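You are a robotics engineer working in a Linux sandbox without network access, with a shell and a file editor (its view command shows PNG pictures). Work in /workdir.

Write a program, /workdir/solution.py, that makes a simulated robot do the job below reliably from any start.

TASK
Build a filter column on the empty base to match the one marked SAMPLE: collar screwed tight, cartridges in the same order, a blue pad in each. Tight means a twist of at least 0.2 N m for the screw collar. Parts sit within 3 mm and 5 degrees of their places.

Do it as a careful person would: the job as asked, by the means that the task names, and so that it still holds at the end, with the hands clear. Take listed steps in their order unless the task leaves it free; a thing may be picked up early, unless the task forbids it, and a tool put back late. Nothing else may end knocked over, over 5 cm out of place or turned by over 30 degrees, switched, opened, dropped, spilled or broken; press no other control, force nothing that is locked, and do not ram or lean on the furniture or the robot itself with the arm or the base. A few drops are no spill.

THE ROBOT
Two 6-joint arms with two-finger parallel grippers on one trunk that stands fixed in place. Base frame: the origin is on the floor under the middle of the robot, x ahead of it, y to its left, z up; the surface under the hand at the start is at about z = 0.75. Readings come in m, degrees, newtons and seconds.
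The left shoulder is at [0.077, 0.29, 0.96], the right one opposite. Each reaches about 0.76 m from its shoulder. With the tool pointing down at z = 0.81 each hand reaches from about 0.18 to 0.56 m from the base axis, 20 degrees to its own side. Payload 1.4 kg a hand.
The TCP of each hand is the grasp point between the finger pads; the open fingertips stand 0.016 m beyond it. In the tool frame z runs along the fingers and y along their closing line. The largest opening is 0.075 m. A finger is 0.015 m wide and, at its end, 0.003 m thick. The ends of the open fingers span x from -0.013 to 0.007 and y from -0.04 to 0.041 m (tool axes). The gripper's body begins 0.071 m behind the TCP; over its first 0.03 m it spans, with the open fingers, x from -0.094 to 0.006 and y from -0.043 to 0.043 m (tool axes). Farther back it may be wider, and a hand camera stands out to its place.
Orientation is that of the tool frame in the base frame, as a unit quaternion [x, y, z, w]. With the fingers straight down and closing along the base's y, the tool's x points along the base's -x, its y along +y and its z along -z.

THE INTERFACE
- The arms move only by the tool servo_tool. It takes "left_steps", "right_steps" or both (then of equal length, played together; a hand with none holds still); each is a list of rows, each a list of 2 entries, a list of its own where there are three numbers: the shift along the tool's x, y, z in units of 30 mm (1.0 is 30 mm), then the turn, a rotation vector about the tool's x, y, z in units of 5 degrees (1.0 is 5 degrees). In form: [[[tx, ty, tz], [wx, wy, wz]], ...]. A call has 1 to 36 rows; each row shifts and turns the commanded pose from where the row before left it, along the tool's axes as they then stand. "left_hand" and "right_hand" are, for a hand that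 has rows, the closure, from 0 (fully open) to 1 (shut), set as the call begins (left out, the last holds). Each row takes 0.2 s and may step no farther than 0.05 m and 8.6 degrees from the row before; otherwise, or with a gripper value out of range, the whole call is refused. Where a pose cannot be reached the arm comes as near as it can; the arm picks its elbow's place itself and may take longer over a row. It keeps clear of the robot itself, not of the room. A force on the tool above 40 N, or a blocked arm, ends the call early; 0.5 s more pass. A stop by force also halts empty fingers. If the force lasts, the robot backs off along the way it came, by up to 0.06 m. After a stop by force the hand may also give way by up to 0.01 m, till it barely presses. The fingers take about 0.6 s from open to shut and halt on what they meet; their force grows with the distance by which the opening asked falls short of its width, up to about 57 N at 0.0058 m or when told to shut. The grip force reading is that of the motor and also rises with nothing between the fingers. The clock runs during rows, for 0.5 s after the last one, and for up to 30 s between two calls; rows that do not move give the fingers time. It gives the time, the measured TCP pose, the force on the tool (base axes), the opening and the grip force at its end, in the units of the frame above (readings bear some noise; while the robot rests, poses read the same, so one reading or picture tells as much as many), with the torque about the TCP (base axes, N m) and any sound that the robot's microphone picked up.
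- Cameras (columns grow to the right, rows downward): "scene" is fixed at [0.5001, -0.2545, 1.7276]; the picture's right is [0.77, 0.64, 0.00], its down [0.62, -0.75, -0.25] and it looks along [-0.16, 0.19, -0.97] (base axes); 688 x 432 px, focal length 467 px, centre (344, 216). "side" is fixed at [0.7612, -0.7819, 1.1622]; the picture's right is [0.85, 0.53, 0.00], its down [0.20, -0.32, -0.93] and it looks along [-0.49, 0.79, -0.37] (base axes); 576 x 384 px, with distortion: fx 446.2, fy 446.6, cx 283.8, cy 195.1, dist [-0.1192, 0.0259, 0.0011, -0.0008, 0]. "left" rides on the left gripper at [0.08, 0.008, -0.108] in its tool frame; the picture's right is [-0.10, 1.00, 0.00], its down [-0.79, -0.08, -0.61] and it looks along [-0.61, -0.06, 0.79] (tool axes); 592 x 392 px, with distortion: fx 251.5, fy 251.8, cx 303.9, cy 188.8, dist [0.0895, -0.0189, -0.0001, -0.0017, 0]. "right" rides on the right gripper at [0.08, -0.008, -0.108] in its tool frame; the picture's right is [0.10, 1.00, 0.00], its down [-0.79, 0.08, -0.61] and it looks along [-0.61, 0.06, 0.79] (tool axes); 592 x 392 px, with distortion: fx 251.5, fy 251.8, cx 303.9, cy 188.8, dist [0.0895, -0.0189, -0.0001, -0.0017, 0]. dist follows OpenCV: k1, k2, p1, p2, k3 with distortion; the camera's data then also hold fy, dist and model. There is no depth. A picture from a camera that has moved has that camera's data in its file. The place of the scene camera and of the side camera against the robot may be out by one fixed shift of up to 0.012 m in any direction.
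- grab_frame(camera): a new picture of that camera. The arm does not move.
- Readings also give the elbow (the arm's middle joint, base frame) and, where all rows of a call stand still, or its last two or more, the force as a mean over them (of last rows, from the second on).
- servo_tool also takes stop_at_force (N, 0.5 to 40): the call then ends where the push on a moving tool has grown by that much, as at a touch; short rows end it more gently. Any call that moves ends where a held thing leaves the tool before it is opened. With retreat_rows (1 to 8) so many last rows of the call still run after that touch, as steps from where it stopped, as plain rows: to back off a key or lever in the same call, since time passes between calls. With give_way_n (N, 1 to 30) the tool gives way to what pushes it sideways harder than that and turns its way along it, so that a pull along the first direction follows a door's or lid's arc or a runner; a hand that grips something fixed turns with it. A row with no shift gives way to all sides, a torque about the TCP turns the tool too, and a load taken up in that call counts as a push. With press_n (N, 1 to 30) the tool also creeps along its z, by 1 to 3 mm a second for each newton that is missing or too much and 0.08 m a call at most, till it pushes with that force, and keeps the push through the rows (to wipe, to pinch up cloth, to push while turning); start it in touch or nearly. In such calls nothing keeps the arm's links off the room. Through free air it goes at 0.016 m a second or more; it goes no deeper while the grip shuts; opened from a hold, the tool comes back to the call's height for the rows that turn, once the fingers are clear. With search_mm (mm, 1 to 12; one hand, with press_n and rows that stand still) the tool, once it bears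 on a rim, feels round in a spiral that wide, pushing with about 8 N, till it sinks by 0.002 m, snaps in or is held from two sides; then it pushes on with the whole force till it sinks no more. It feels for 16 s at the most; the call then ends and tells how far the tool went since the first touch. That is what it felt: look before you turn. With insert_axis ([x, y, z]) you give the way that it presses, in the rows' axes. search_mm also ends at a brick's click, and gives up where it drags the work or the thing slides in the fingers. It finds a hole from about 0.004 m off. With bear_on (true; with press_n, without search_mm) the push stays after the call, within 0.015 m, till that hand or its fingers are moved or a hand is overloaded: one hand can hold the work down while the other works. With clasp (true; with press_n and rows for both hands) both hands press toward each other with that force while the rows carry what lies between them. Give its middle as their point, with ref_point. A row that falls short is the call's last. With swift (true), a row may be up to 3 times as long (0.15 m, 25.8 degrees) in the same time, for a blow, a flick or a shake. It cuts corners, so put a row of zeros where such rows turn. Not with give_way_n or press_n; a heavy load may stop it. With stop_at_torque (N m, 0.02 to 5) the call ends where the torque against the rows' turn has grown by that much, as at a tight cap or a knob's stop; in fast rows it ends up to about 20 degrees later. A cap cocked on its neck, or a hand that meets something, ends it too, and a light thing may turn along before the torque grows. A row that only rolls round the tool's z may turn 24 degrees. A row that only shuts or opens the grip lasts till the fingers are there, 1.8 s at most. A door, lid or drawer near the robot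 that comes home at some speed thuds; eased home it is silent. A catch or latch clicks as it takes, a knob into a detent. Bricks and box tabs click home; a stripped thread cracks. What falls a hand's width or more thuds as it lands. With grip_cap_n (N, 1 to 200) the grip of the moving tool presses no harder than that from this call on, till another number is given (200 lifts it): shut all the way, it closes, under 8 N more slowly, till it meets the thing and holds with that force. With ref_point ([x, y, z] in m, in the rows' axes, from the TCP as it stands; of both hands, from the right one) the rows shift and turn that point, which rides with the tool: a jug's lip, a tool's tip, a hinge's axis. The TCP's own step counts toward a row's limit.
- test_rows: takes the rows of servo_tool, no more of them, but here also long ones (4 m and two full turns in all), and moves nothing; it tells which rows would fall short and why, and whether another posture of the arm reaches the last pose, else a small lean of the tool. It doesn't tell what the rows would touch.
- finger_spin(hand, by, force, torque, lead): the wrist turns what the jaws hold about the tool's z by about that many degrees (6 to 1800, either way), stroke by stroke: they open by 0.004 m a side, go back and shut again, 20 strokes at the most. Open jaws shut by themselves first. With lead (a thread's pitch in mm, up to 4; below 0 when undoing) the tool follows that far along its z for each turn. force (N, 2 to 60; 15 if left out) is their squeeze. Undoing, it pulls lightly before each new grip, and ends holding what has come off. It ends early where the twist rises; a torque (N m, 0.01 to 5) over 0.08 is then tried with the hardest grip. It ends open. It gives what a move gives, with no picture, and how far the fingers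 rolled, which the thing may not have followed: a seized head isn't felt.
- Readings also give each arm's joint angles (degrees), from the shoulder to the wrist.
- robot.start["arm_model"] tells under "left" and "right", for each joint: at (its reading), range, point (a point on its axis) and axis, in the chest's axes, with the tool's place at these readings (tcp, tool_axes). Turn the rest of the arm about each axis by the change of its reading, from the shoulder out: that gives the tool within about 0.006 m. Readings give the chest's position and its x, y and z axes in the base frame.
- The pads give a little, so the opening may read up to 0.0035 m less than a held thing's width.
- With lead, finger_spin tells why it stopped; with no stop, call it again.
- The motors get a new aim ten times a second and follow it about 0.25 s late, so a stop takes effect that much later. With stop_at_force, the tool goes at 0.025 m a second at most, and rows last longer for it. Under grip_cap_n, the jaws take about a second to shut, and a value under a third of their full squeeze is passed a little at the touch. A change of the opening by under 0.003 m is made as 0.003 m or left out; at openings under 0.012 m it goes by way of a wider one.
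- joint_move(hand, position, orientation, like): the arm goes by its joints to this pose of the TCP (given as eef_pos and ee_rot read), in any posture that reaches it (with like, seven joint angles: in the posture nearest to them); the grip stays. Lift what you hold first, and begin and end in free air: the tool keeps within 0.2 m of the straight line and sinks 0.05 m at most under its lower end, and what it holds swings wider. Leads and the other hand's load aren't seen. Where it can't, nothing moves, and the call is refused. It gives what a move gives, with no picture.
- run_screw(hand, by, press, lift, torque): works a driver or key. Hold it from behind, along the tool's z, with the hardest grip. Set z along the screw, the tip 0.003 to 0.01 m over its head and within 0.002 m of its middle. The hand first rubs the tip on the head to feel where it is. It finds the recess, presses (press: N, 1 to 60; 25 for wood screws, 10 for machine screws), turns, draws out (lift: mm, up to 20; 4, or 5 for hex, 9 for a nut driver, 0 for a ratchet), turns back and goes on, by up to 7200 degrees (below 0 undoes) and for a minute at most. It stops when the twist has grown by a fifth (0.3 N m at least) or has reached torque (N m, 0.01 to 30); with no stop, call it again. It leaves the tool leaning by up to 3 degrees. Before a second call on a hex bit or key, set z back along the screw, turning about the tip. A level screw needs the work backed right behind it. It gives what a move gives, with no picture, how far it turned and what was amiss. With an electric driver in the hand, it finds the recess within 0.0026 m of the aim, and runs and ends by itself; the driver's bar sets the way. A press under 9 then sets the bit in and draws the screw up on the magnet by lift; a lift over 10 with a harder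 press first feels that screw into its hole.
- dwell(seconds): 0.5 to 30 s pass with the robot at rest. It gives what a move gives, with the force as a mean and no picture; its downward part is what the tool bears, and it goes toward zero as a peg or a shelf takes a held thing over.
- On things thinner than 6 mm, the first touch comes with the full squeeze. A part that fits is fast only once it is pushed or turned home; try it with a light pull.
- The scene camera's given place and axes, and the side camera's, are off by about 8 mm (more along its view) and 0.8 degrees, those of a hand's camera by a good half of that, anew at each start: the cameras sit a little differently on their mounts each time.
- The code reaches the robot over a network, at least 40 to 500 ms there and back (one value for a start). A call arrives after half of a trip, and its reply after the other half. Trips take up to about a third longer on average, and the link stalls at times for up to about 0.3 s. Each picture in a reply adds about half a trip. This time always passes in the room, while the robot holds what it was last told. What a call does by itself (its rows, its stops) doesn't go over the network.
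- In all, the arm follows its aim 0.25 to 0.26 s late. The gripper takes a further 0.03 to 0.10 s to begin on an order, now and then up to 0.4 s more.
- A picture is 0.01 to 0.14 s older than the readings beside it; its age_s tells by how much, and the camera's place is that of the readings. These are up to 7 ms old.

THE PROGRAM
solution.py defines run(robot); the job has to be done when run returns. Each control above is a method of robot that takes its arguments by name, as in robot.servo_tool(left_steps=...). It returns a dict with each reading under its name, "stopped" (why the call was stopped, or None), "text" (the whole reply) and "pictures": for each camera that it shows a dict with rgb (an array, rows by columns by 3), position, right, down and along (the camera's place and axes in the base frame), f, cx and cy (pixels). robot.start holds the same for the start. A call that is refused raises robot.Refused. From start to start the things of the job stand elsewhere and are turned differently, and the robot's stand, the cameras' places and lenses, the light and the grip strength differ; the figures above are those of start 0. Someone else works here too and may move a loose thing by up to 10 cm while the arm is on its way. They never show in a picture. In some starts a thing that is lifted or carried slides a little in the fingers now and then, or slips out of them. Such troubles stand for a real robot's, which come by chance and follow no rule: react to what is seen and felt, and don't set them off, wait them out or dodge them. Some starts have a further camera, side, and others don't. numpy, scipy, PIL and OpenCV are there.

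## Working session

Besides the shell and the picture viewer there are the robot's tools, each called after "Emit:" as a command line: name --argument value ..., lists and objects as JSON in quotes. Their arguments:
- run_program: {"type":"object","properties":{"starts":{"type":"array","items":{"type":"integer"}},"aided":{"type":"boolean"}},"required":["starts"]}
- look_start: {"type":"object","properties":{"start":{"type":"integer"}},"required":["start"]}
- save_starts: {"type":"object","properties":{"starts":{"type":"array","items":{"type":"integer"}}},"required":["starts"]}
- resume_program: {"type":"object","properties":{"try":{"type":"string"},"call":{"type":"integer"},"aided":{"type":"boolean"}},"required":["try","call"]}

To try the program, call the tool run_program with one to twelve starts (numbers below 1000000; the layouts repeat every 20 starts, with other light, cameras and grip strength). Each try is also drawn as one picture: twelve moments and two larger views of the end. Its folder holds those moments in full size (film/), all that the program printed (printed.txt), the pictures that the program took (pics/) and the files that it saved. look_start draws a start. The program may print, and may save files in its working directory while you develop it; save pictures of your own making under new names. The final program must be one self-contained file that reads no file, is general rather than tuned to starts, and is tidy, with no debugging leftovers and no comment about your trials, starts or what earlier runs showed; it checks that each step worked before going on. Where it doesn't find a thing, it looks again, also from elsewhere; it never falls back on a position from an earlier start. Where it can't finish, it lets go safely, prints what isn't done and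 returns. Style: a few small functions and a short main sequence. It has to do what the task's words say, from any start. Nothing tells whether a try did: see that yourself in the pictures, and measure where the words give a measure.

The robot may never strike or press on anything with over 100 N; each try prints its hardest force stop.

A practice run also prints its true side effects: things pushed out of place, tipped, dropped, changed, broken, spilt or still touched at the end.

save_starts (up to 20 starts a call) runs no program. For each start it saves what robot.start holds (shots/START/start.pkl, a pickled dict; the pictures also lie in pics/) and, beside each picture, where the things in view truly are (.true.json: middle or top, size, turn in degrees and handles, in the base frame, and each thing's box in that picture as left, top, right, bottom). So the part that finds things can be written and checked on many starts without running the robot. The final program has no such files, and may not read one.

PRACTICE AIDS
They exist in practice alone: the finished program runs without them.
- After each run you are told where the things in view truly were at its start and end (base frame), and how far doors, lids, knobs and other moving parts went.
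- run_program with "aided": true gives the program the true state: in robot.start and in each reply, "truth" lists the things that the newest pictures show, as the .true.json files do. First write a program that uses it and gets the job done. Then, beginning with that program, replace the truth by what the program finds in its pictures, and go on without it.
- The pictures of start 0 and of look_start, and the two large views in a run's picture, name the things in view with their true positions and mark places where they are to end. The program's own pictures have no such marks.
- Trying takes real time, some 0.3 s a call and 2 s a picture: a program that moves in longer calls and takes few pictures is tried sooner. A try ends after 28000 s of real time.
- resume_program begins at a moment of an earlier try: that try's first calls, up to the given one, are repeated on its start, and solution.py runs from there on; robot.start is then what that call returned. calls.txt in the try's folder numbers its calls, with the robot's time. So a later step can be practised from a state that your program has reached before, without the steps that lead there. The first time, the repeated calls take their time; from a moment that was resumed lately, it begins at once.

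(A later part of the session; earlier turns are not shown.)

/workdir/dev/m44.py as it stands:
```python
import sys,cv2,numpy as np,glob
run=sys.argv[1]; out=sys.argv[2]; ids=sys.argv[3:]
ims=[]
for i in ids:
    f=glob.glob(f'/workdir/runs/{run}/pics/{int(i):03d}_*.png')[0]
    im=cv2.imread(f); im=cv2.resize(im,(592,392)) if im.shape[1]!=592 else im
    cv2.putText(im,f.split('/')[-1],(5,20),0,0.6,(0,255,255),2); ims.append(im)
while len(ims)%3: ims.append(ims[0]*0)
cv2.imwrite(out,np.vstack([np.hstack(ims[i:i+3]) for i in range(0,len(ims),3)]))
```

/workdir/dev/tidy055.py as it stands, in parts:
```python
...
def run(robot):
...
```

Emit:
run_program --starts '[328,329,330,331,333,335,336,337,338,339]'

```text
start 328: the program ran to its end; ended at 1094 s after 606 calls; force stops 0; side effects: none; picture: runs/055_start328/film.png
truly, at the start (base frame, m): column base middle [0.575, -0.149, 0.778], turned 90.0 degrees; quartz cartridge middle [0.408, -0.405, 0.772], turned -144.0 degrees; strainer pad middle [0.362, 0.052, 0.754], turned 22.0 degrees; carbon cartridge middle [0.495, -0.381, 0.772], turned 8.0 degrees; strainer pad middle [0.52, -0.059, 0.754], turned -9.0 degrees; porcelain cartridge middle [0.563, -0.337, 0.772], turned 18.0 degrees; strainer pad middle [0.429, 0.03, 0.754], turned 127.0 degrees; granite cartridge middle [0.382, -0.28, 0.772], turned -86.0 degrees; strainer pad middle [0.434, 0.16, 0.754], turned 59.0 degrees; filling hopper middle [0.594, 0.01, 0.769], turned 102.0 degrees; dust cover middle [0.428, -0.181, 0.762], turned -44.0 degrees; screw collar middle [0.424, -0.064, 0.761], turned 133.0 degrees; sample column middle [0.54, 0.195, 0.88], turned -87.0 degrees
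truly, at the end (base frame, m): column base middle [0.574, -0.149, 0.778], turned 89.0 degrees; quartz cartridge middle [0.574, -0.149, 0.832], turned -103.0 degrees; strainer pad middle [0.574, -0.148, 0.876], turned -9.0 degrees; carbon cartridge middle [0.573, -0.149, 0.868], turned 37.0 degrees; strainer pad middle [0.572, -0.148, 0.948], turned -19.0 degrees; porcelain cartridge middle [0.573, -0.149, 0.904], turned 37.0 degrees; strainer pad middle [0.574, -0.148, 0.84], turned 126.0 degrees; granite cartridge middle [0.573, -0.149, 0.94], turned -66.0 degrees; strainer pad middle [0.573, -0.148, 0.912], turned 30.0 degrees; filling hopper middle [0.573, -0.149, 0.973], turned 92.0 degrees; dust cover middle [0.574, -0.148, 0.997], turned -43.0 degrees; screw collar middle [0.574, -0.149, 0.807], turned -52.0 degrees
truly, parts that move: lamp button slides from 0 (shut) to 3 (open) mm: -0 at the start, -0 to -0 on the way, -0 at the end; lamp head turns from 0 (shut) to 45 (open) degrees: -0 at the start, -0 to -0 on the way, -0 at the end
The column is built.

start 329: the program ran to its end; ended at 944 s after 572 calls; force stops 0; side effects: none; picture: runs/055_start329/film.png
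truly, at the start (base frame, m): column base middle [0.485, -0.095, 0.778], turned -86.0 degrees; quartz cartridge middle [0.474, -0.336, 0.772], turned -105.0 degrees; strainer pad middle [0.344, 0.097, 0.754], turned -26.0 degrees; carbon cartridge middle [0.38, -0.309, 0.772], turned -68.0 degrees; strainer pad middle [0.345, 0.269, 0.754], turned -5.0 degrees; porcelain cartridge middle [0.484, -0.45, 0.772], turned 15.0 degrees; strainer pad middle [0.452, 0.001, 0.754], turned -7.0 degrees; granite cartridge middle [0.371, -0.186, 0.772], turned -76.0 degrees; strainer pad middle [0.33, 0.215, 0.754], turned -82.0 degrees; filling hopper middle [0.525, 0.054, 0.769], turned -68.0 degrees; dust cover middle [0.482, -0.223, 0.762], turned -42.0 degrees; screw collar middle [0.38, -0.001, 0.761], turned -100.0 degrees; sample column middle [0.487, 0.175, 0.88], turned -76.0 degrees; porcelain sand sachet middle [0.625, -0.39, 0.758]; small bag middle [0.7, -0.267, 0.753], turned -94.0 degrees
truly, at the end (base frame, m): column base middle [0.484, -0.095, 0.778], turned -89.0 degrees; quartz cartridge middle [0.484, -0.095, 0.832], turned -75.0 degrees; strainer pad middle [0.484, -0.095, 0.876], turned -45.0 degrees; carbon cartridge middle [0.484, -0.095, 0.868], turned -39.0 degrees; strainer pad middle [0.483, -0.095, 0.948], turned -35.0 degrees; porcelain cartridge middle [0.484, -0.094, 0.904], turned 64.0 degrees; strainer pad middle [0.484, -0.094, 0.84], turned -38.0 degrees; granite cartridge middle [0.484, -0.095, 0.94], turned -67.0 degrees; strainer pad middle [0.485, -0.094, 0.912], turned -112.0 degrees; filling hopper middle [0.484, -0.094, 0.973], turned -68.0 degrees; dust cover middle [0.485, -0.094, 0.997], turned -22.0 degrees; screw collar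 middle [0.484, -0.095, 0.807], turned 70.0 degrees; sample column middle [0.487, 0.175, 0.88], turned -76.0 degrees; porcelain sand sachet middle [0.625, -0.39, 0.758]
truly, parts that move: lamp button slides from 0 (shut) to 3 (open) mm: -0 at the start, -0 to -0 on the way, -0 at the end; lamp head turns from 0 (shut) to 45 (open) degrees: -0 at the start, -0 to -0 on the way, -0 at the end
The column is built.

start 330: the program ran to its end; ended at 1221 s after 646 calls; force stops 0; side effects: none; picture: runs/055_start330/film.png
truly, at the start (base frame, m): column base middle [0.499, -0.016, 0.778], turned -3.0 degrees; quartz cartridge middle [0.463, -0.2, 0.772], turned 178.0 degrees; strainer pad middle [0.369, 0.357, 0.754], turned 46.0 degrees; carbon cartridge middle [0.392, -0.175, 0.772], turned 51.0 degrees; strainer pad middle [0.364, -0.015, 0.754], turned 124.0 degrees; porcelain cartridge middle [0.375, -0.291, 0.772], turned 154.0 degrees; strainer pad middle [0.646, 0.073, 0.754], turned -60.0 degrees; granite cartridge middle [0.47, -0.301, 0.772], turned 29.0 degrees; strainer pad middle [0.446, 0.102, 0.754], turned 4.0 degrees; filling hopper middle [0.517, 0.101, 0.769], turned -88.0 degrees; dust cover middle [0.351, -0.096, 0.762], turned -179.0 degrees; screw collar middle [0.366, 0.089, 0.761], turned 33.0 degrees; sample column middle [0.47, 0.297, 0.88], turned -90.0 degrees
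truly, at the end (base frame, m): column base middle [0.497, -0.016, 0.778], turned -4.0 degrees; quartz cartridge middle [0.496, -0.016, 0.832], turned -163.0 degrees; strainer pad middle [0.497, -0.017, 0.912], turned 8.0 degrees; carbon cartridge middle [0.496, -0.017, 0.868], turned 62.0 degrees; strainer pad middle [0.496, -0.017, 0.84], turned 112.0 degrees; porcelain cartridge middle [0.496, -0.017, 0.904], turned -177.0 degrees; strainer pad middle [0.495, -0.017, 0.948], turned -51.0 degrees; granite cartridge middle [0.496, -0.017, 0.94], turned 60.0 degrees; strainer pad middle [0.497, -0.017, 0.876], turned 3.0 degrees; filling hopper middle [0.496, -0.017, 0.973], turned -69.0 degrees; dust cover middle [0.497, -0.017, 0.997], turned 171.0 degrees; screw collar middle [0.497, -0.016, 0.807], turned -163.0 degrees; sample column middle [0.47, 0.297, 0.88], turned -90.0 degrees
truly, parts that move: lamp button slides from 0 (shut) to 3 (open) mm: -0 at the start, -0 to -0 on the way, -0 at the end; lamp head turns from 0 (shut) to 45 (open) degrees: -0 at the start, -0 to -0 on the way, -0 at the end
Mishap: the pad is not where it was.
The column is built.

start 331: the program ran to its end; ended at 1390 s after 767 calls; force stops 0; side effects: none; picture: runs/055_start331/film.png
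truly, at the start (base frame, m): column base middle [0.55, -0.161, 0.778], turned -45.0 degrees; quartz cartridge middle [0.406, -0.35, 0.772], turned 81.0 degrees; strainer pad middle [0.623, -0.001, 0.754], turned 133.0 degrees; carbon cartridge middle [0.398, -0.136, 0.772], turned -118.0 degrees; strainer pad middle [0.394, 0.155, 0.754], turned 29.0 degrees; porcelain cartridge middle [0.467, -0.043, 0.772], turned -107.0 degrees; strainer pad middle [0.424, 0.078, 0.754], turned -24.0 degrees; granite cartridge middle [0.532, -0.336, 0.772], turned -53.0 degrees; strainer pad middle [0.51, 0.251, 0.754], turned -58.0 degrees; filling hopper middle [0.521, 0.049, 0.769], turned -99.0 degrees; dust cover middle [0.395, -0.271, 0.762], turned -167.0 degrees; screw collar middle [0.386, -0.021, 0.761], turned -13.0 degrees; sample column middle [0.545, 0.155, 0.88], turned -90.0 degrees
truly, at the end (base frame, m): column base middle [0.548, -0.162, 0.778], turned -50.0 degrees; quartz cartridge middle [0.548, -0.162, 0.832], turned 112.0 degrees; strainer pad middle [0.547, -0.161, 0.912], turned 116.0 degrees; carbon cartridge middle [0.547, -0.162, 0.868], turned -127.0 degrees; strainer pad middle [0.548, -0.161, 0.876], turned -10.0 degrees; porcelain cartridge middle [0.547, -0.162, 0.904], turned -123.0 degrees; strainer pad middle [0.548, -0.161, 0.84], turned -65.0 degrees; granite cartridge middle [0.547, -0.162, 0.94], turned -24.0 degrees; strainer pad middle [0.547, -0.161, 0.948], turned -84.0 degrees; filling hopper middle [0.547, -0.162, 0.973], turned -139.0 degrees; dust cover middle [0.547, -0.162, 0.997], turned -147.0 degrees; screw collar middle [0.548, -0.162, 0.807], turned 168.0 degrees
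truly, parts that move: lamp button slides from 0 (shut) to 3 (open) mm: -0 at the start, -0 to -0 on the way, -0 at the end; lamp head turns from 0 (shut) to 45 (open) degrees: -0 at the start, -0 to -0 on the way, -0 at the end
Mishap: the cartridge does not go in.
The column is built.

start 333: the program ran to its end; ended at 1025 s after 584 calls; force stops 0; side effects: none; picture: runs/055_start333/film.png
truly, at the start (base frame, m): column base middle [0.54, -0.172, 0.778], turned -91.0 degrees; quartz cartridge middle [0.555, -0.375, 0.772], turned 121.0 degrees; strainer pad middle [0.382, -0.112, 0.754], turned 3.0 degrees; carbon cartridge middle [0.419, -0.385, 0.772], turned -166.0 degrees; strainer pad middle [0.456, 0.211, 0.754], turned -17.0 degrees; porcelain cartridge middle [0.428, -0.302, 0.772], turned -94.0 degrees; strainer pad middle [0.391, 0.134, 0.754], turned -116.0 degrees; granite cartridge middle [0.506, -0.454, 0.772], turned -126.0 degrees; strainer pad middle [0.637, -0.145, 0.754], turned -85.0 degrees; filling hopper middle [0.533, -0.3, 0.769], turned 178.0 degrees; dust cover middle [0.423, -0.193, 0.762], turned -102.0 degrees; screw collar middle [0.475, -0.049, 0.761], turned -146.0 degrees; sample column middle [0.511, 0.088, 0.88], turned -93.0 degrees
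truly, at the end (base frame, m): column base middle [0.54, -0.173, 0.778], turned -91.0 degrees; quartz cartridge middle [0.54, -0.173, 0.832], turned -179.0 degrees; strainer pad middle [0.539, -0.173, 0.912], turned -6.0 degrees; carbon cartridge middle [0.54, -0.173, 0.868], turned -146.0 degrees; strainer pad middle [0.538, -0.174, 0.948], turned -38.0 degrees; porcelain cartridge middle [0.539, -0.173, 0.904], turned -74.0 degrees; strainer pad middle [0.541, -0.173, 0.876], turned -148.0 degrees; granite cartridge middle [0.539, -0.173, 0.94], turned -86.0 degrees; strainer pad middle [0.539, -0.172, 0.84], turned -57.0 degrees; filling hopper middle [0.539, -0.173, 0.973], turned -162.0 degrees; dust cover middle [0.54, -0.173, 0.997], turned -102.0 degrees; screw collar middle [0.54, -0.173, 0.807], turned -1.0 degrees
truly, parts that move: lamp button slides from 0 (shut) to 3 (open) mm: -0 at the start, -0 to -0 on the way, -0 at the end; lamp head turns from 0 (shut) to 45 (open) degrees: -0 at the start, -0 to -0 on the way, -0 at the end
The column is built.

start 335: the program ran to its end; ended at 1148 s after 642 calls; force stops 0; side effects: none; picture: runs/055_start335/film.png
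truly, at the start (base frame, m): column base middle [0.639, -0.164, 0.778], turned 76.0 degrees; quartz cartridge middle [0.53, -0.238, 0.772], turned 93.0 degrees; strainer pad middle [0.402, 0.078, 0.754], turned -137.0 degrees; carbon cartridge middle [0.566, -0.309, 0.772], turned 45.0 degrees; strainer pad middle [0.668, -0.026, 0.754], turned 54.0 degrees; porcelain cartridge middle [0.484, -0.46, 0.772], turned -52.0 degrees; strainer pad middle [0.441, 0.201, 0.754], turned 85.0 degrees; granite cartridge middle [0.555, -0.437, 0.772], turned -16.0 degrees; strainer pad middle [0.588, -0.031, 0.754], turned 34.0 degrees; filling hopper middle [0.49, -0.129, 0.769], turned 22.0 degrees; dust cover middle [0.404, -0.304, 0.762], turned -119.0 degrees; screw collar middle [0.442, -0.033, 0.761], turned 26.0 degrees; sample column middle [0.513, 0.099, 0.88], turned -100.0 degrees
truly, at the end (base frame, m): column base middle [0.639, -0.164, 0.778], turned 76.0 degrees; quartz cartridge middle [0.639, -0.164, 0.832], turned 91.0 degrees; strainer pad middle [0.639, -0.163, 0.876], turned -178.0 degrees; carbon cartridge middle [0.639, -0.164, 0.868], turned 55.0 degrees; strainer pad middle [0.638, -0.164, 0.948], turned 47.0 degrees; porcelain cartridge middle [0.639, -0.164, 0.904], turned -21.0 degrees; strainer pad middle [0.639, -0.164, 0.912], turned 55.0 degrees; granite cartridge middle [0.639, -0.164, 0.94], turned 4.0 degrees; strainer pad middle [0.639, -0.164, 0.84], turned 34.0 degrees; filling hopper middle [0.64, -0.164, 0.973], turned 12.0 degrees; dust cover middle [0.641, -0.164, 0.997], turned -79.0 degrees; screw collar middle [0.639, -0.164, 0.807], turned -172.0 degrees
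truly, parts that move: lamp button slides from 0 (shut) to 3 (open) mm: -0 at the start, -0 to -0 on the way, -0 at the end; lamp head turns from 0 (shut) to 45 (open) degrees: -0 at the start, -0 to -0 on the way, -0 at the end
Mishap: the cartridge is not where it was.
The column is built.

start 336: the program ran to its end; ended at 1069 s after 604 calls; force stops 0; side effects: none; picture: runs/055_start336/film.png
truly, at the start (base frame, m): column base middle [0.495, -0.159, 0.778], turned -69.0 degrees; quartz cartridge middle [0.511, -0.463, 0.772], turned -136.0 degrees; strainer pad middle [0.63, -0.079, 0.754], turned -86.0 degrees; carbon cartridge middle [0.543, -0.301, 0.772], turned 104.0 degrees; strainer pad middle [0.394, 0.069, 0.754], turned 48.0 degrees; porcelain cartridge middle [0.452, -0.039, 0.772], turned -31.0 degrees; strainer pad middle [0.65, -0.237, 0.754], turned 177.0 degrees; granite cartridge middle [0.469, -0.334, 0.772], turned 174.0 degrees; strainer pad middle [0.467, 0.041, 0.754], turned 93.0 degrees; filling hopper middle [0.525, -0.035, 0.769], turned -90.0 degrees; dust cover middle [0.362, -0.149, 0.762], turned 10.0 degrees; screw collar middle [0.374, -0.034, 0.761], turned 163.0 degrees; sample column middle [0.521, 0.151, 0.88], turned -78.0 degrees
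truly, at the end (base frame, m): column base middle [0.497, -0.16, 0.778], turned -71.0 degrees; quartz cartridge middle [0.497, -0.16, 0.832], turned -97.0 degrees; carbon cartridge middle [0.497, -0.16, 0.868], turned 124.0 degrees; strainer pad middle [0.498, -0.16, 0.876], turned 18.0 degrees; porcelain cartridge middle [0.498, -0.159, 0.904], turned -32.0 degrees; granite cartridge middle [0.498, -0.159, 0.94], turned -167.0 degrees; strainer pad middle [0.498, -0.159, 0.912], turned 62.0 degrees; filling hopper middle [0.498, -0.159, 0.973], turned -100.0 degrees; dust cover middle [0.498, -0.159, 0.997], turned 0.0 degrees; screw collar middle [0.497, -0.16, 0.807], turned -12.0 degrees
truly, parts that move: lamp button slides from 0 (shut) to 3 (open) mm: -0 at the start, -0 to -0 on the way, -0 at the end; lamp head turns from 0 (shut) to 45 (open) degrees: -0 at the start, -0 to -0 on the way, -0 at the end
The column is built.

start 337: the program ran to its end; ended at 1250 s after 671 calls; force stops 0; side effects: none; picture: runs/055_start337/film.png
truly, at the start (base frame, m): column base middle [0.577, -0.07, 0.778], turned -87.0 degrees; quartz cartridge middle [0.485, -0.326, 0.772], turned -132.0 degrees; strainer pad middle [0.487, 0.155, 0.754], turned -123.0 degrees; carbon cartridge middle [0.481, -0.097, 0.772], turned -77.0 degrees; strainer pad middle [0.42, 0.096, 0.754], turned -90.0 degrees; porcelain cartridge middle [0.518, -0.253, 0.772], turned 3.0 degrees; strainer pad middle [0.413, -0.052, 0.754], turned -53.0 degrees; granite cartridge middle [0.487, -0.17, 0.772], turned 28.0 degrees; strainer pad middle [0.47, 0.24, 0.754], turned -104.0 degrees; filling hopper middle [0.624, 0.07, 0.769], turned -175.0 degrees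; dust cover middle [0.593, -0.174, 0.762], turned -84.0 degrees; screw collar middle [0.529, 0.041, 0.761], turned 39.0 degrees; sample column middle [0.595, 0.205, 0.88], turned -90.0 degrees
truly, at the end (base frame, m): column base middle [0.577, -0.07, 0.778], turned -88.0 degrees; quartz cartridge middle [0.577, -0.07, 0.832], turned -122.0 degrees; strainer pad middle [0.576, -0.071, 0.948], turned -155.0 degrees; carbon cartridge middle [0.576, -0.07, 0.868], turned -118.0 degrees; strainer pad middle [0.577, -0.07, 0.912], turned -121.0 degrees; porcelain cartridge middle [0.577, -0.071, 0.904], turned 13.0 degrees; strainer pad middle [0.576, -0.07, 0.876], turned -59.0 degrees; granite cartridge middle [0.576, -0.071, 0.94], turned 19.0 degrees; strainer pad middle [0.577, -0.07, 0.84], turned -123.0 degrees; filling hopper middle [0.576, -0.071, 0.973], turned 175.0 degrees; dust cover middle [0.576, -0.071, 0.997], turned -104.0 degrees; screw collar middle [0.577, -0.07, 0.807], turned -148.0 degrees
truly, parts that move: lamp button slides from 0 (shut) to 3 (open) mm: -0 at the start, -0 to -0 on the way, -0 at the end; lamp head turns from 0 (shut) to 45 (open) degrees: -0 at the start, -0 to -0 on the way, -0 at the end
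Mishap: the cartridge is not where it was.
The column is built.

start 338: the program ran to its end; ended at 1044 s after 579 calls; force stops 0; side effects: none; picture: runs/055_start338/film.png
truly, at the start (base frame, m): column base middle [0.514, -0.101, 0.778], turned -98.0 degrees; quartz cartridge middle [0.431, -0.405, 0.772], turned -29.0 degrees; strainer pad middle [0.605, 0.052, 0.754], turned 163.0 degrees; carbon cartridge middle [0.41, 0.039, 0.772], turned -111.0 degrees; strainer pad middle [0.43, 0.13, 0.754], turned -145.0 degrees; porcelain cartridge middle [0.495, -0.28, 0.772], turned -9.0 degrees; strainer pad middle [0.645, -0.137, 0.754], turned -92.0 degrees; granite cartridge middle [0.515, -0.417, 0.772], turned -10.0 degrees; strainer pad middle [0.506, 0.251, 0.754], turned -149.0 degrees; filling hopper middle [0.594, -0.242, 0.769], turned 18.0 degrees; dust cover middle [0.375, -0.138, 0.762], turned -141.0 degrees; screw collar middle [0.381, -0.237, 0.761], turned 171.0 degrees; sample column middle [0.537, 0.153, 0.88], turned -91.0 degrees; porcelain sand sachet middle [0.675, -0.39, 0.758]
truly, at the end (base frame, m): column base middle [0.51, -0.104, 0.778], turned -105.0 degrees; quartz cartridge middle [0.51, -0.104, 0.832], turned 11.0 degrees; strainer pad middle [0.51, -0.104, 0.948], turned 154.0 degrees; carbon cartridge middle [0.51, -0.104, 0.868], turned -129.0 degrees; strainer pad middle [0.51, -0.104, 0.876], turned -153.0 degrees; porcelain cartridge middle [0.51, -0.104, 0.904], turned 11.0 degrees; strainer pad middle [0.51, -0.104, 0.912], turned -92.0 degrees; granite cartridge middle [0.51, -0.104, 0.94], turned 20.0 degrees; strainer pad middle [0.509, -0.103, 0.84], turned -160.0 degrees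; filling hopper middle [0.51, -0.104, 0.973], turned 28.0 degrees; dust cover middle [0.511, -0.104, 0.997], turned -151.0 degrees; screw collar middle [0.51, -0.104, 0.807], turned -2.0 degrees
truly, parts that move: lamp button slides from 0 (shut) to 3 (open) mm: -0 at the start, -0 to -0 on the way, -0 at the end; lamp head turns from 0 (shut) to 45 (open) degrees: -0 at the start, -0 to -0 on the way, -0 at the end
The column is built.

start 339: the program ran to its end; ended at 1138 s after 604 calls; force stops 0; side effects: none; picture: runs/055_start339/film.png
truly, at the start (base frame, m): column base middle [0.513, -0.119, 0.778], turned -92.0 degrees; quartz cartridge middle [0.417, -0.385, 0.772], turned 173.0 degrees; strainer pad middle [0.343, 0.09, 0.754], turned -93.0 degrees; carbon cartridge middle [0.503, -0.409, 0.772], turned 20.0 degrees; strainer pad middle [0.438, 0.073, 0.754], turned 75.0 degrees; porcelain cartridge middle [0.467, -0.274, 0.772], turned 149.0 degrees; strainer pad middle [0.579, 0.063, 0.754], turned 132.0 degrees; granite cartridge middle [0.355, -0.216, 0.772], turned 171.0 degrees; strainer pad middle [0.38, 0.192, 0.754], turned 17.0 degrees; filling hopper middle [0.447, -0.012, 0.769], turned 157.0 degrees; dust cover middle [0.349, -0.121, 0.762], turned -4.0 degrees; screw collar middle [0.342, -0.018, 0.761], turned -117.0 degrees; sample column middle [0.489, 0.174, 0.88], turned -84.0 degrees; porcelain sand sachet middle [0.625, -0.39, 0.758]
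truly, at the end (base frame, m): column base middle [0.515, -0.12, 0.778], turned -95.0 degrees; quartz cartridge middle [0.514, -0.12, 0.832], turned -140.0 degrees; strainer pad middle [0.515, -0.12, 0.84], turned -125.0 degrees; carbon cartridge middle [0.514, -0.12, 0.868], turned 52.0 degrees; strainer pad middle [0.515, -0.119, 0.876], turned 35.0 degrees; porcelain cartridge middle [0.515, -0.12, 0.904], turned 168.0 degrees; strainer pad middle [0.514, -0.121, 0.948], turned 151.0 degrees; granite cartridge middle [0.514, -0.12, 0.94], turned 171.0 degrees; strainer pad middle [0.514, -0.12, 0.912], turned 8.0 degrees; filling hopper middle [0.515, -0.12, 0.973], turned 140.0 degrees; dust cover middle [0.515, -0.119, 0.997], turned -14.0 degrees; screw collar middle [0.515, -0.12, 0.807], turned 46.0 degrees; sample column middle [0.489, 0.174, 0.88], turned -84.0 degrees; porcelain sand sachet middle [0.625, -0.39, 0.758]
truly, parts that move: lamp button slides from 0 (shut) to 3 (open) mm: -0 at the start, -0 to -0 on the way, -0 at the end; lamp head turns from 0 (shut) to 45 (open) degrees: -0 at the start, -0 to -0 on the way, -0 at the end
Mishap: the cartridge is not where it was.
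The column is built.
```

```bash
cd /workdir/dev; for r in ../runs/*_start{213,233,253,273,313,214,234,254,274,314,334}; do [ -f $r/notes.txt ] && echo "$r $(grep -m3 'fetch collar' $r/notes.txt | tail -1 | cut -c1-90) | $(grep -m1 tighten $r/notes.txt | cut -c1-80) | strokes $(grep -c stroke $r/notes.txt) | $(grep '   turn' $r/notes.txt | tail -3 | awk '{printf "%s:%s ",$3,$5}')"; done; ls ../runs/055_start336/ ../runs/055_start336/film; ls ../runs/055_start336/pics | grep png | tail -12 | tr '\n' ' '
```

```text
../runs/035_start213 [29] fetch collar None [ 0.47 -0.04  0.75] right cost 0.2 yaw 50 pitch 15.0 False 90.8 | [67] tighten right [ 70  60  50  40  30  20  10   0 -10 -20 -30] 15.0 141.6 | strokes 6 | 37:0.26 34:0.26 31:0.28 
../runs/036_start213 [29] fetch collar None [ 0.47 -0.04  0.75] right cost 0.2 yaw 50 pitch 15.0 False 91.7 | [65] tighten right [ 70  60  50  40  30  20  10   0 -10 -20 -30] 15.0 146.7 | strokes 6 | 37:0.27 34:0.32 31:0.35 
../runs/036_start233 [29] fetch collar None [ 0.47 -0.04  0.75] right cost 0.2 yaw 50 pitch 15.0 False 93.6 | [66] tighten right [ 70  60  50  40  30  20  10   0 -10 -20 -30] 15.0 160.2 | strokes 6 | 37:0.26 34:0.30 31:0.32 
../runs/038_start253  |  | strokes 0 | 
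../runs/039_start253 [29] fetch collar None [ 0.47 -0.04  0.75] right cost 0.3 yaw 10 pitch 15.0 False 94.0 | [62] tighten right [ 70  60  50  40  30  20  10   0 -10 -20 -30] 15.0 145.7 | strokes 6 | 40:0.25 37:0.26 34:0.30 
../runs/041_start273 [29] fetch collar None [ 0.47 -0.04  0.75] right cost 0.2 yaw 50 pitch 15.0 False 95.0 | [65] tighten right [ 70  60  50  40  30  20  10   0 -10 -20 -30] 15.0 155.3 | strokes 6 | 31:0.32 28:0.36 25:0.32 
../runs/052_start313 [29] fetch collar None [ 0.47 -0.04  0.75] right cost 0.3 yaw 10 pitch 15.0 False 93.4 | [64] tighten right [ 70  60  50  40  30  20  10   0 -10 -20 -30] 15.0 148.8 | strokes 6 | 37:0.28 34:0.29 31:0.34 
../runs/036_start234 [31] fetch collar None [0.44 0.01 0.75] right cost 1.8 yaw 50 pitch 45.0 False 53.8 | [72] tighten left [ 20  10   0 -10 -20 -30 -40 -50 -60 -70] 35.0 105.9 | strokes 7 | -69:0.30 -70:0.31 17:0.32 
../runs/038_start254  |  | strokes 0 | 
../runs/039_start254 [31] fetch collar None [0.43 0.01 0.75] right cost 1.7 yaw 50 pitch 45.0 False 55.4 | [72] tighten left [ 20  10   0 -10 -20 -30 -40 -50 -60 -70] 35.0 110.5 | strokes 6 | -66:0.29 -69:0.34 -70:0.36 
../runs/041_start274 [70] fetch collar None [0.46 0.06 0.75] right cost 1.7 yaw 40 pitch 45.0 False 194.4 | [109] tighten left [ 20  10   0 -10 -20 -30 -40 -50 -60 -70] 35.0 241.0 | strokes 6 | -66:0.28 -69:0.30 -70:0.32 
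../runs/052_start314 [70] fetch collar None [ 0.49 -0.05  0.75] left cost 2.1 yaw -60 pitch 35.0 False 212.7 | [119] tighten left [ 20  10   0 -10 -20 -30 -40 -50 -60 -70] 35.0 286.5 | strokes 7 | -69:0.27 -70:0.29 17:0.31 
../runs/053_start314 [70] fetch collar None [ 0.49 -0.05  0.75] left cost 2.1 yaw -60 pitch 35.0 False 212.7 | [119] tighten left [ 20  10   0 -10 -20 -30 -40 -50 -60 -70] 35.0 286.5 | strokes 7 | -69:0.27 -70:0.29 17:0.31 
../runs/054_start334 [31] fetch collar None [0.43 0.01 0.75] right cost 1.9 yaw 50 pitch 40.0 False 50.5 | [71] tighten left [ 20  10   0 -10 -20 -30 -40 -50 -60 -70] 35.0 102.2 | strokes 6 | -66:0.25 -69:0.32 -70:0.33 
../runs/055_start336/:
calls.txt
film
film.png
pics
printed.txt
solution.py

../runs/055_start336/film:
00_0s.png
01_32s.png
02_83s.png
03_130s.png
04_184s.png
05_256s.png
06_354s.png
07_492s.png
08_684s.png
09_800s.png
10_937s.png
11_1069s.png
564_right.png 566_right.png 580_right.png 582_right.png 584_right.png 609_right.png 612_right.png 614_right.png 626_right.png 628_right.png 630_right.png 649_right.png 
```

```bash
cd /workdir/dev; python m44.py 055_start336 /tmp/a.png 609 612 649; grep -c . ../runs/055_start331/calls.txt; cat ../runs/055_start331/printed.txt; ls ../runs/055_start331/pics | grep png | tr '\n' ' ' | sed 's/\.png//g; s/_right/r/g; s/_left/l/g; s/_scene/S/g'
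```

```text
767
Mishap: the cartridge does not go in.
The column is built.
000l 000r 000S 000_side 007S 010r 013r 016r 019r 022r 025r 029l 032l 034l 037l 040l 046r 048r 064r 066r 069r 090r 094r 119r 143r 166r 190r 213r 234r 237r 240r 250r 252r 255r 274r 277r 280r 290r 292r 294r 311r 315r 317r 327r 329r 332r 342r 346r 348r 359r 361r 363r 380r 383r 386r 395r 397r 399r 416r 419r 421r 428r 431r 433r 447r 450r 453r 461r 463r 465r 507r 527r 548r 578r 603S 605r 607r 609r 611r 613r 615r 618l 620l 623l 625l 629r 631r 645r 647r 650r 667r 671l 674l 677l 688l 691l 711r 713r 723r 725r 727r 741r 745r 747r 757r 759r 761r 777r 780r 782r 793r 795r 797r 816r 
```

View /tmp/a.png

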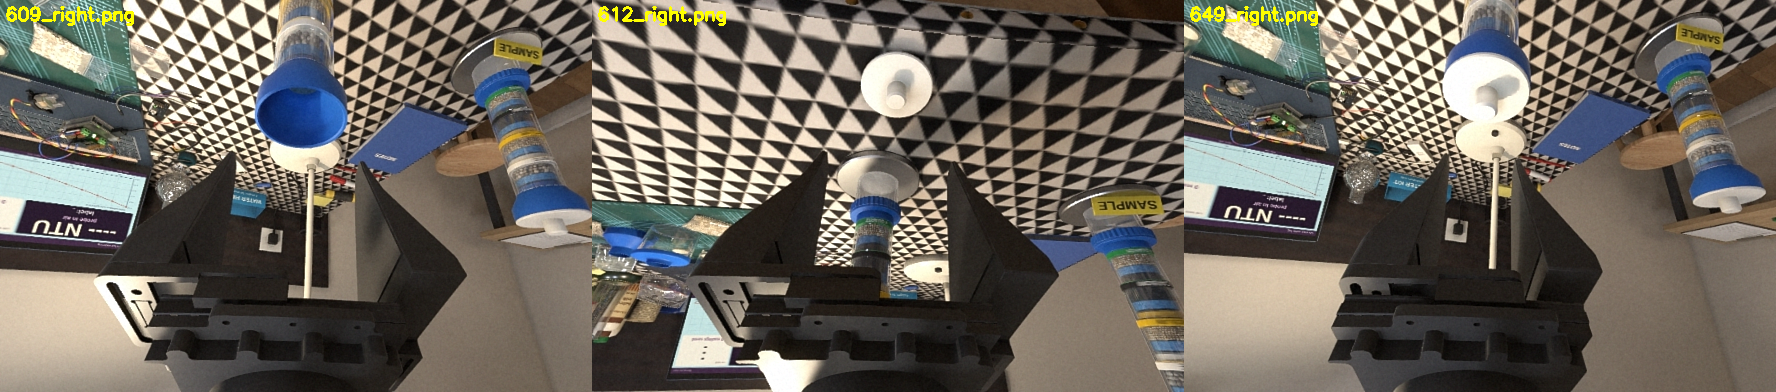

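```bash
cd /workdir/dev; python - <<'P'
import cv2,numpy as np,glob
def crop(run,i,box,z):
    im=cv2.imread(glob.glob(f'/workdir/runs/{run}/pics/{i:03d}_*.png')[0]); x0,x1,y0,y1=box
    t=cv2.resize(im[y0:y1,x0:x1],(300,420),interpolation=cv2.INTER_CUBIC); cv2.putText(t,f'{run[-3:]}:{i}',(3,16),0,.6,(0,255,255),2); return t
A=[crop('055_start336',612,(230,330,160,300),3),crop('055_start336',609,(250,350,0,140),3),crop('055_start336',582,(240,370,20,202),3)]
A+=[crop('055_start331',i,(240,370,30,212),3) for i in (453,461,463,465,507,527,548)]
cv2.imwrite('/tmp/a.png',np.vstack([np.hstack(A[:5]),np.hstack(A[5:])]))
P
```

```text
(no output)
```

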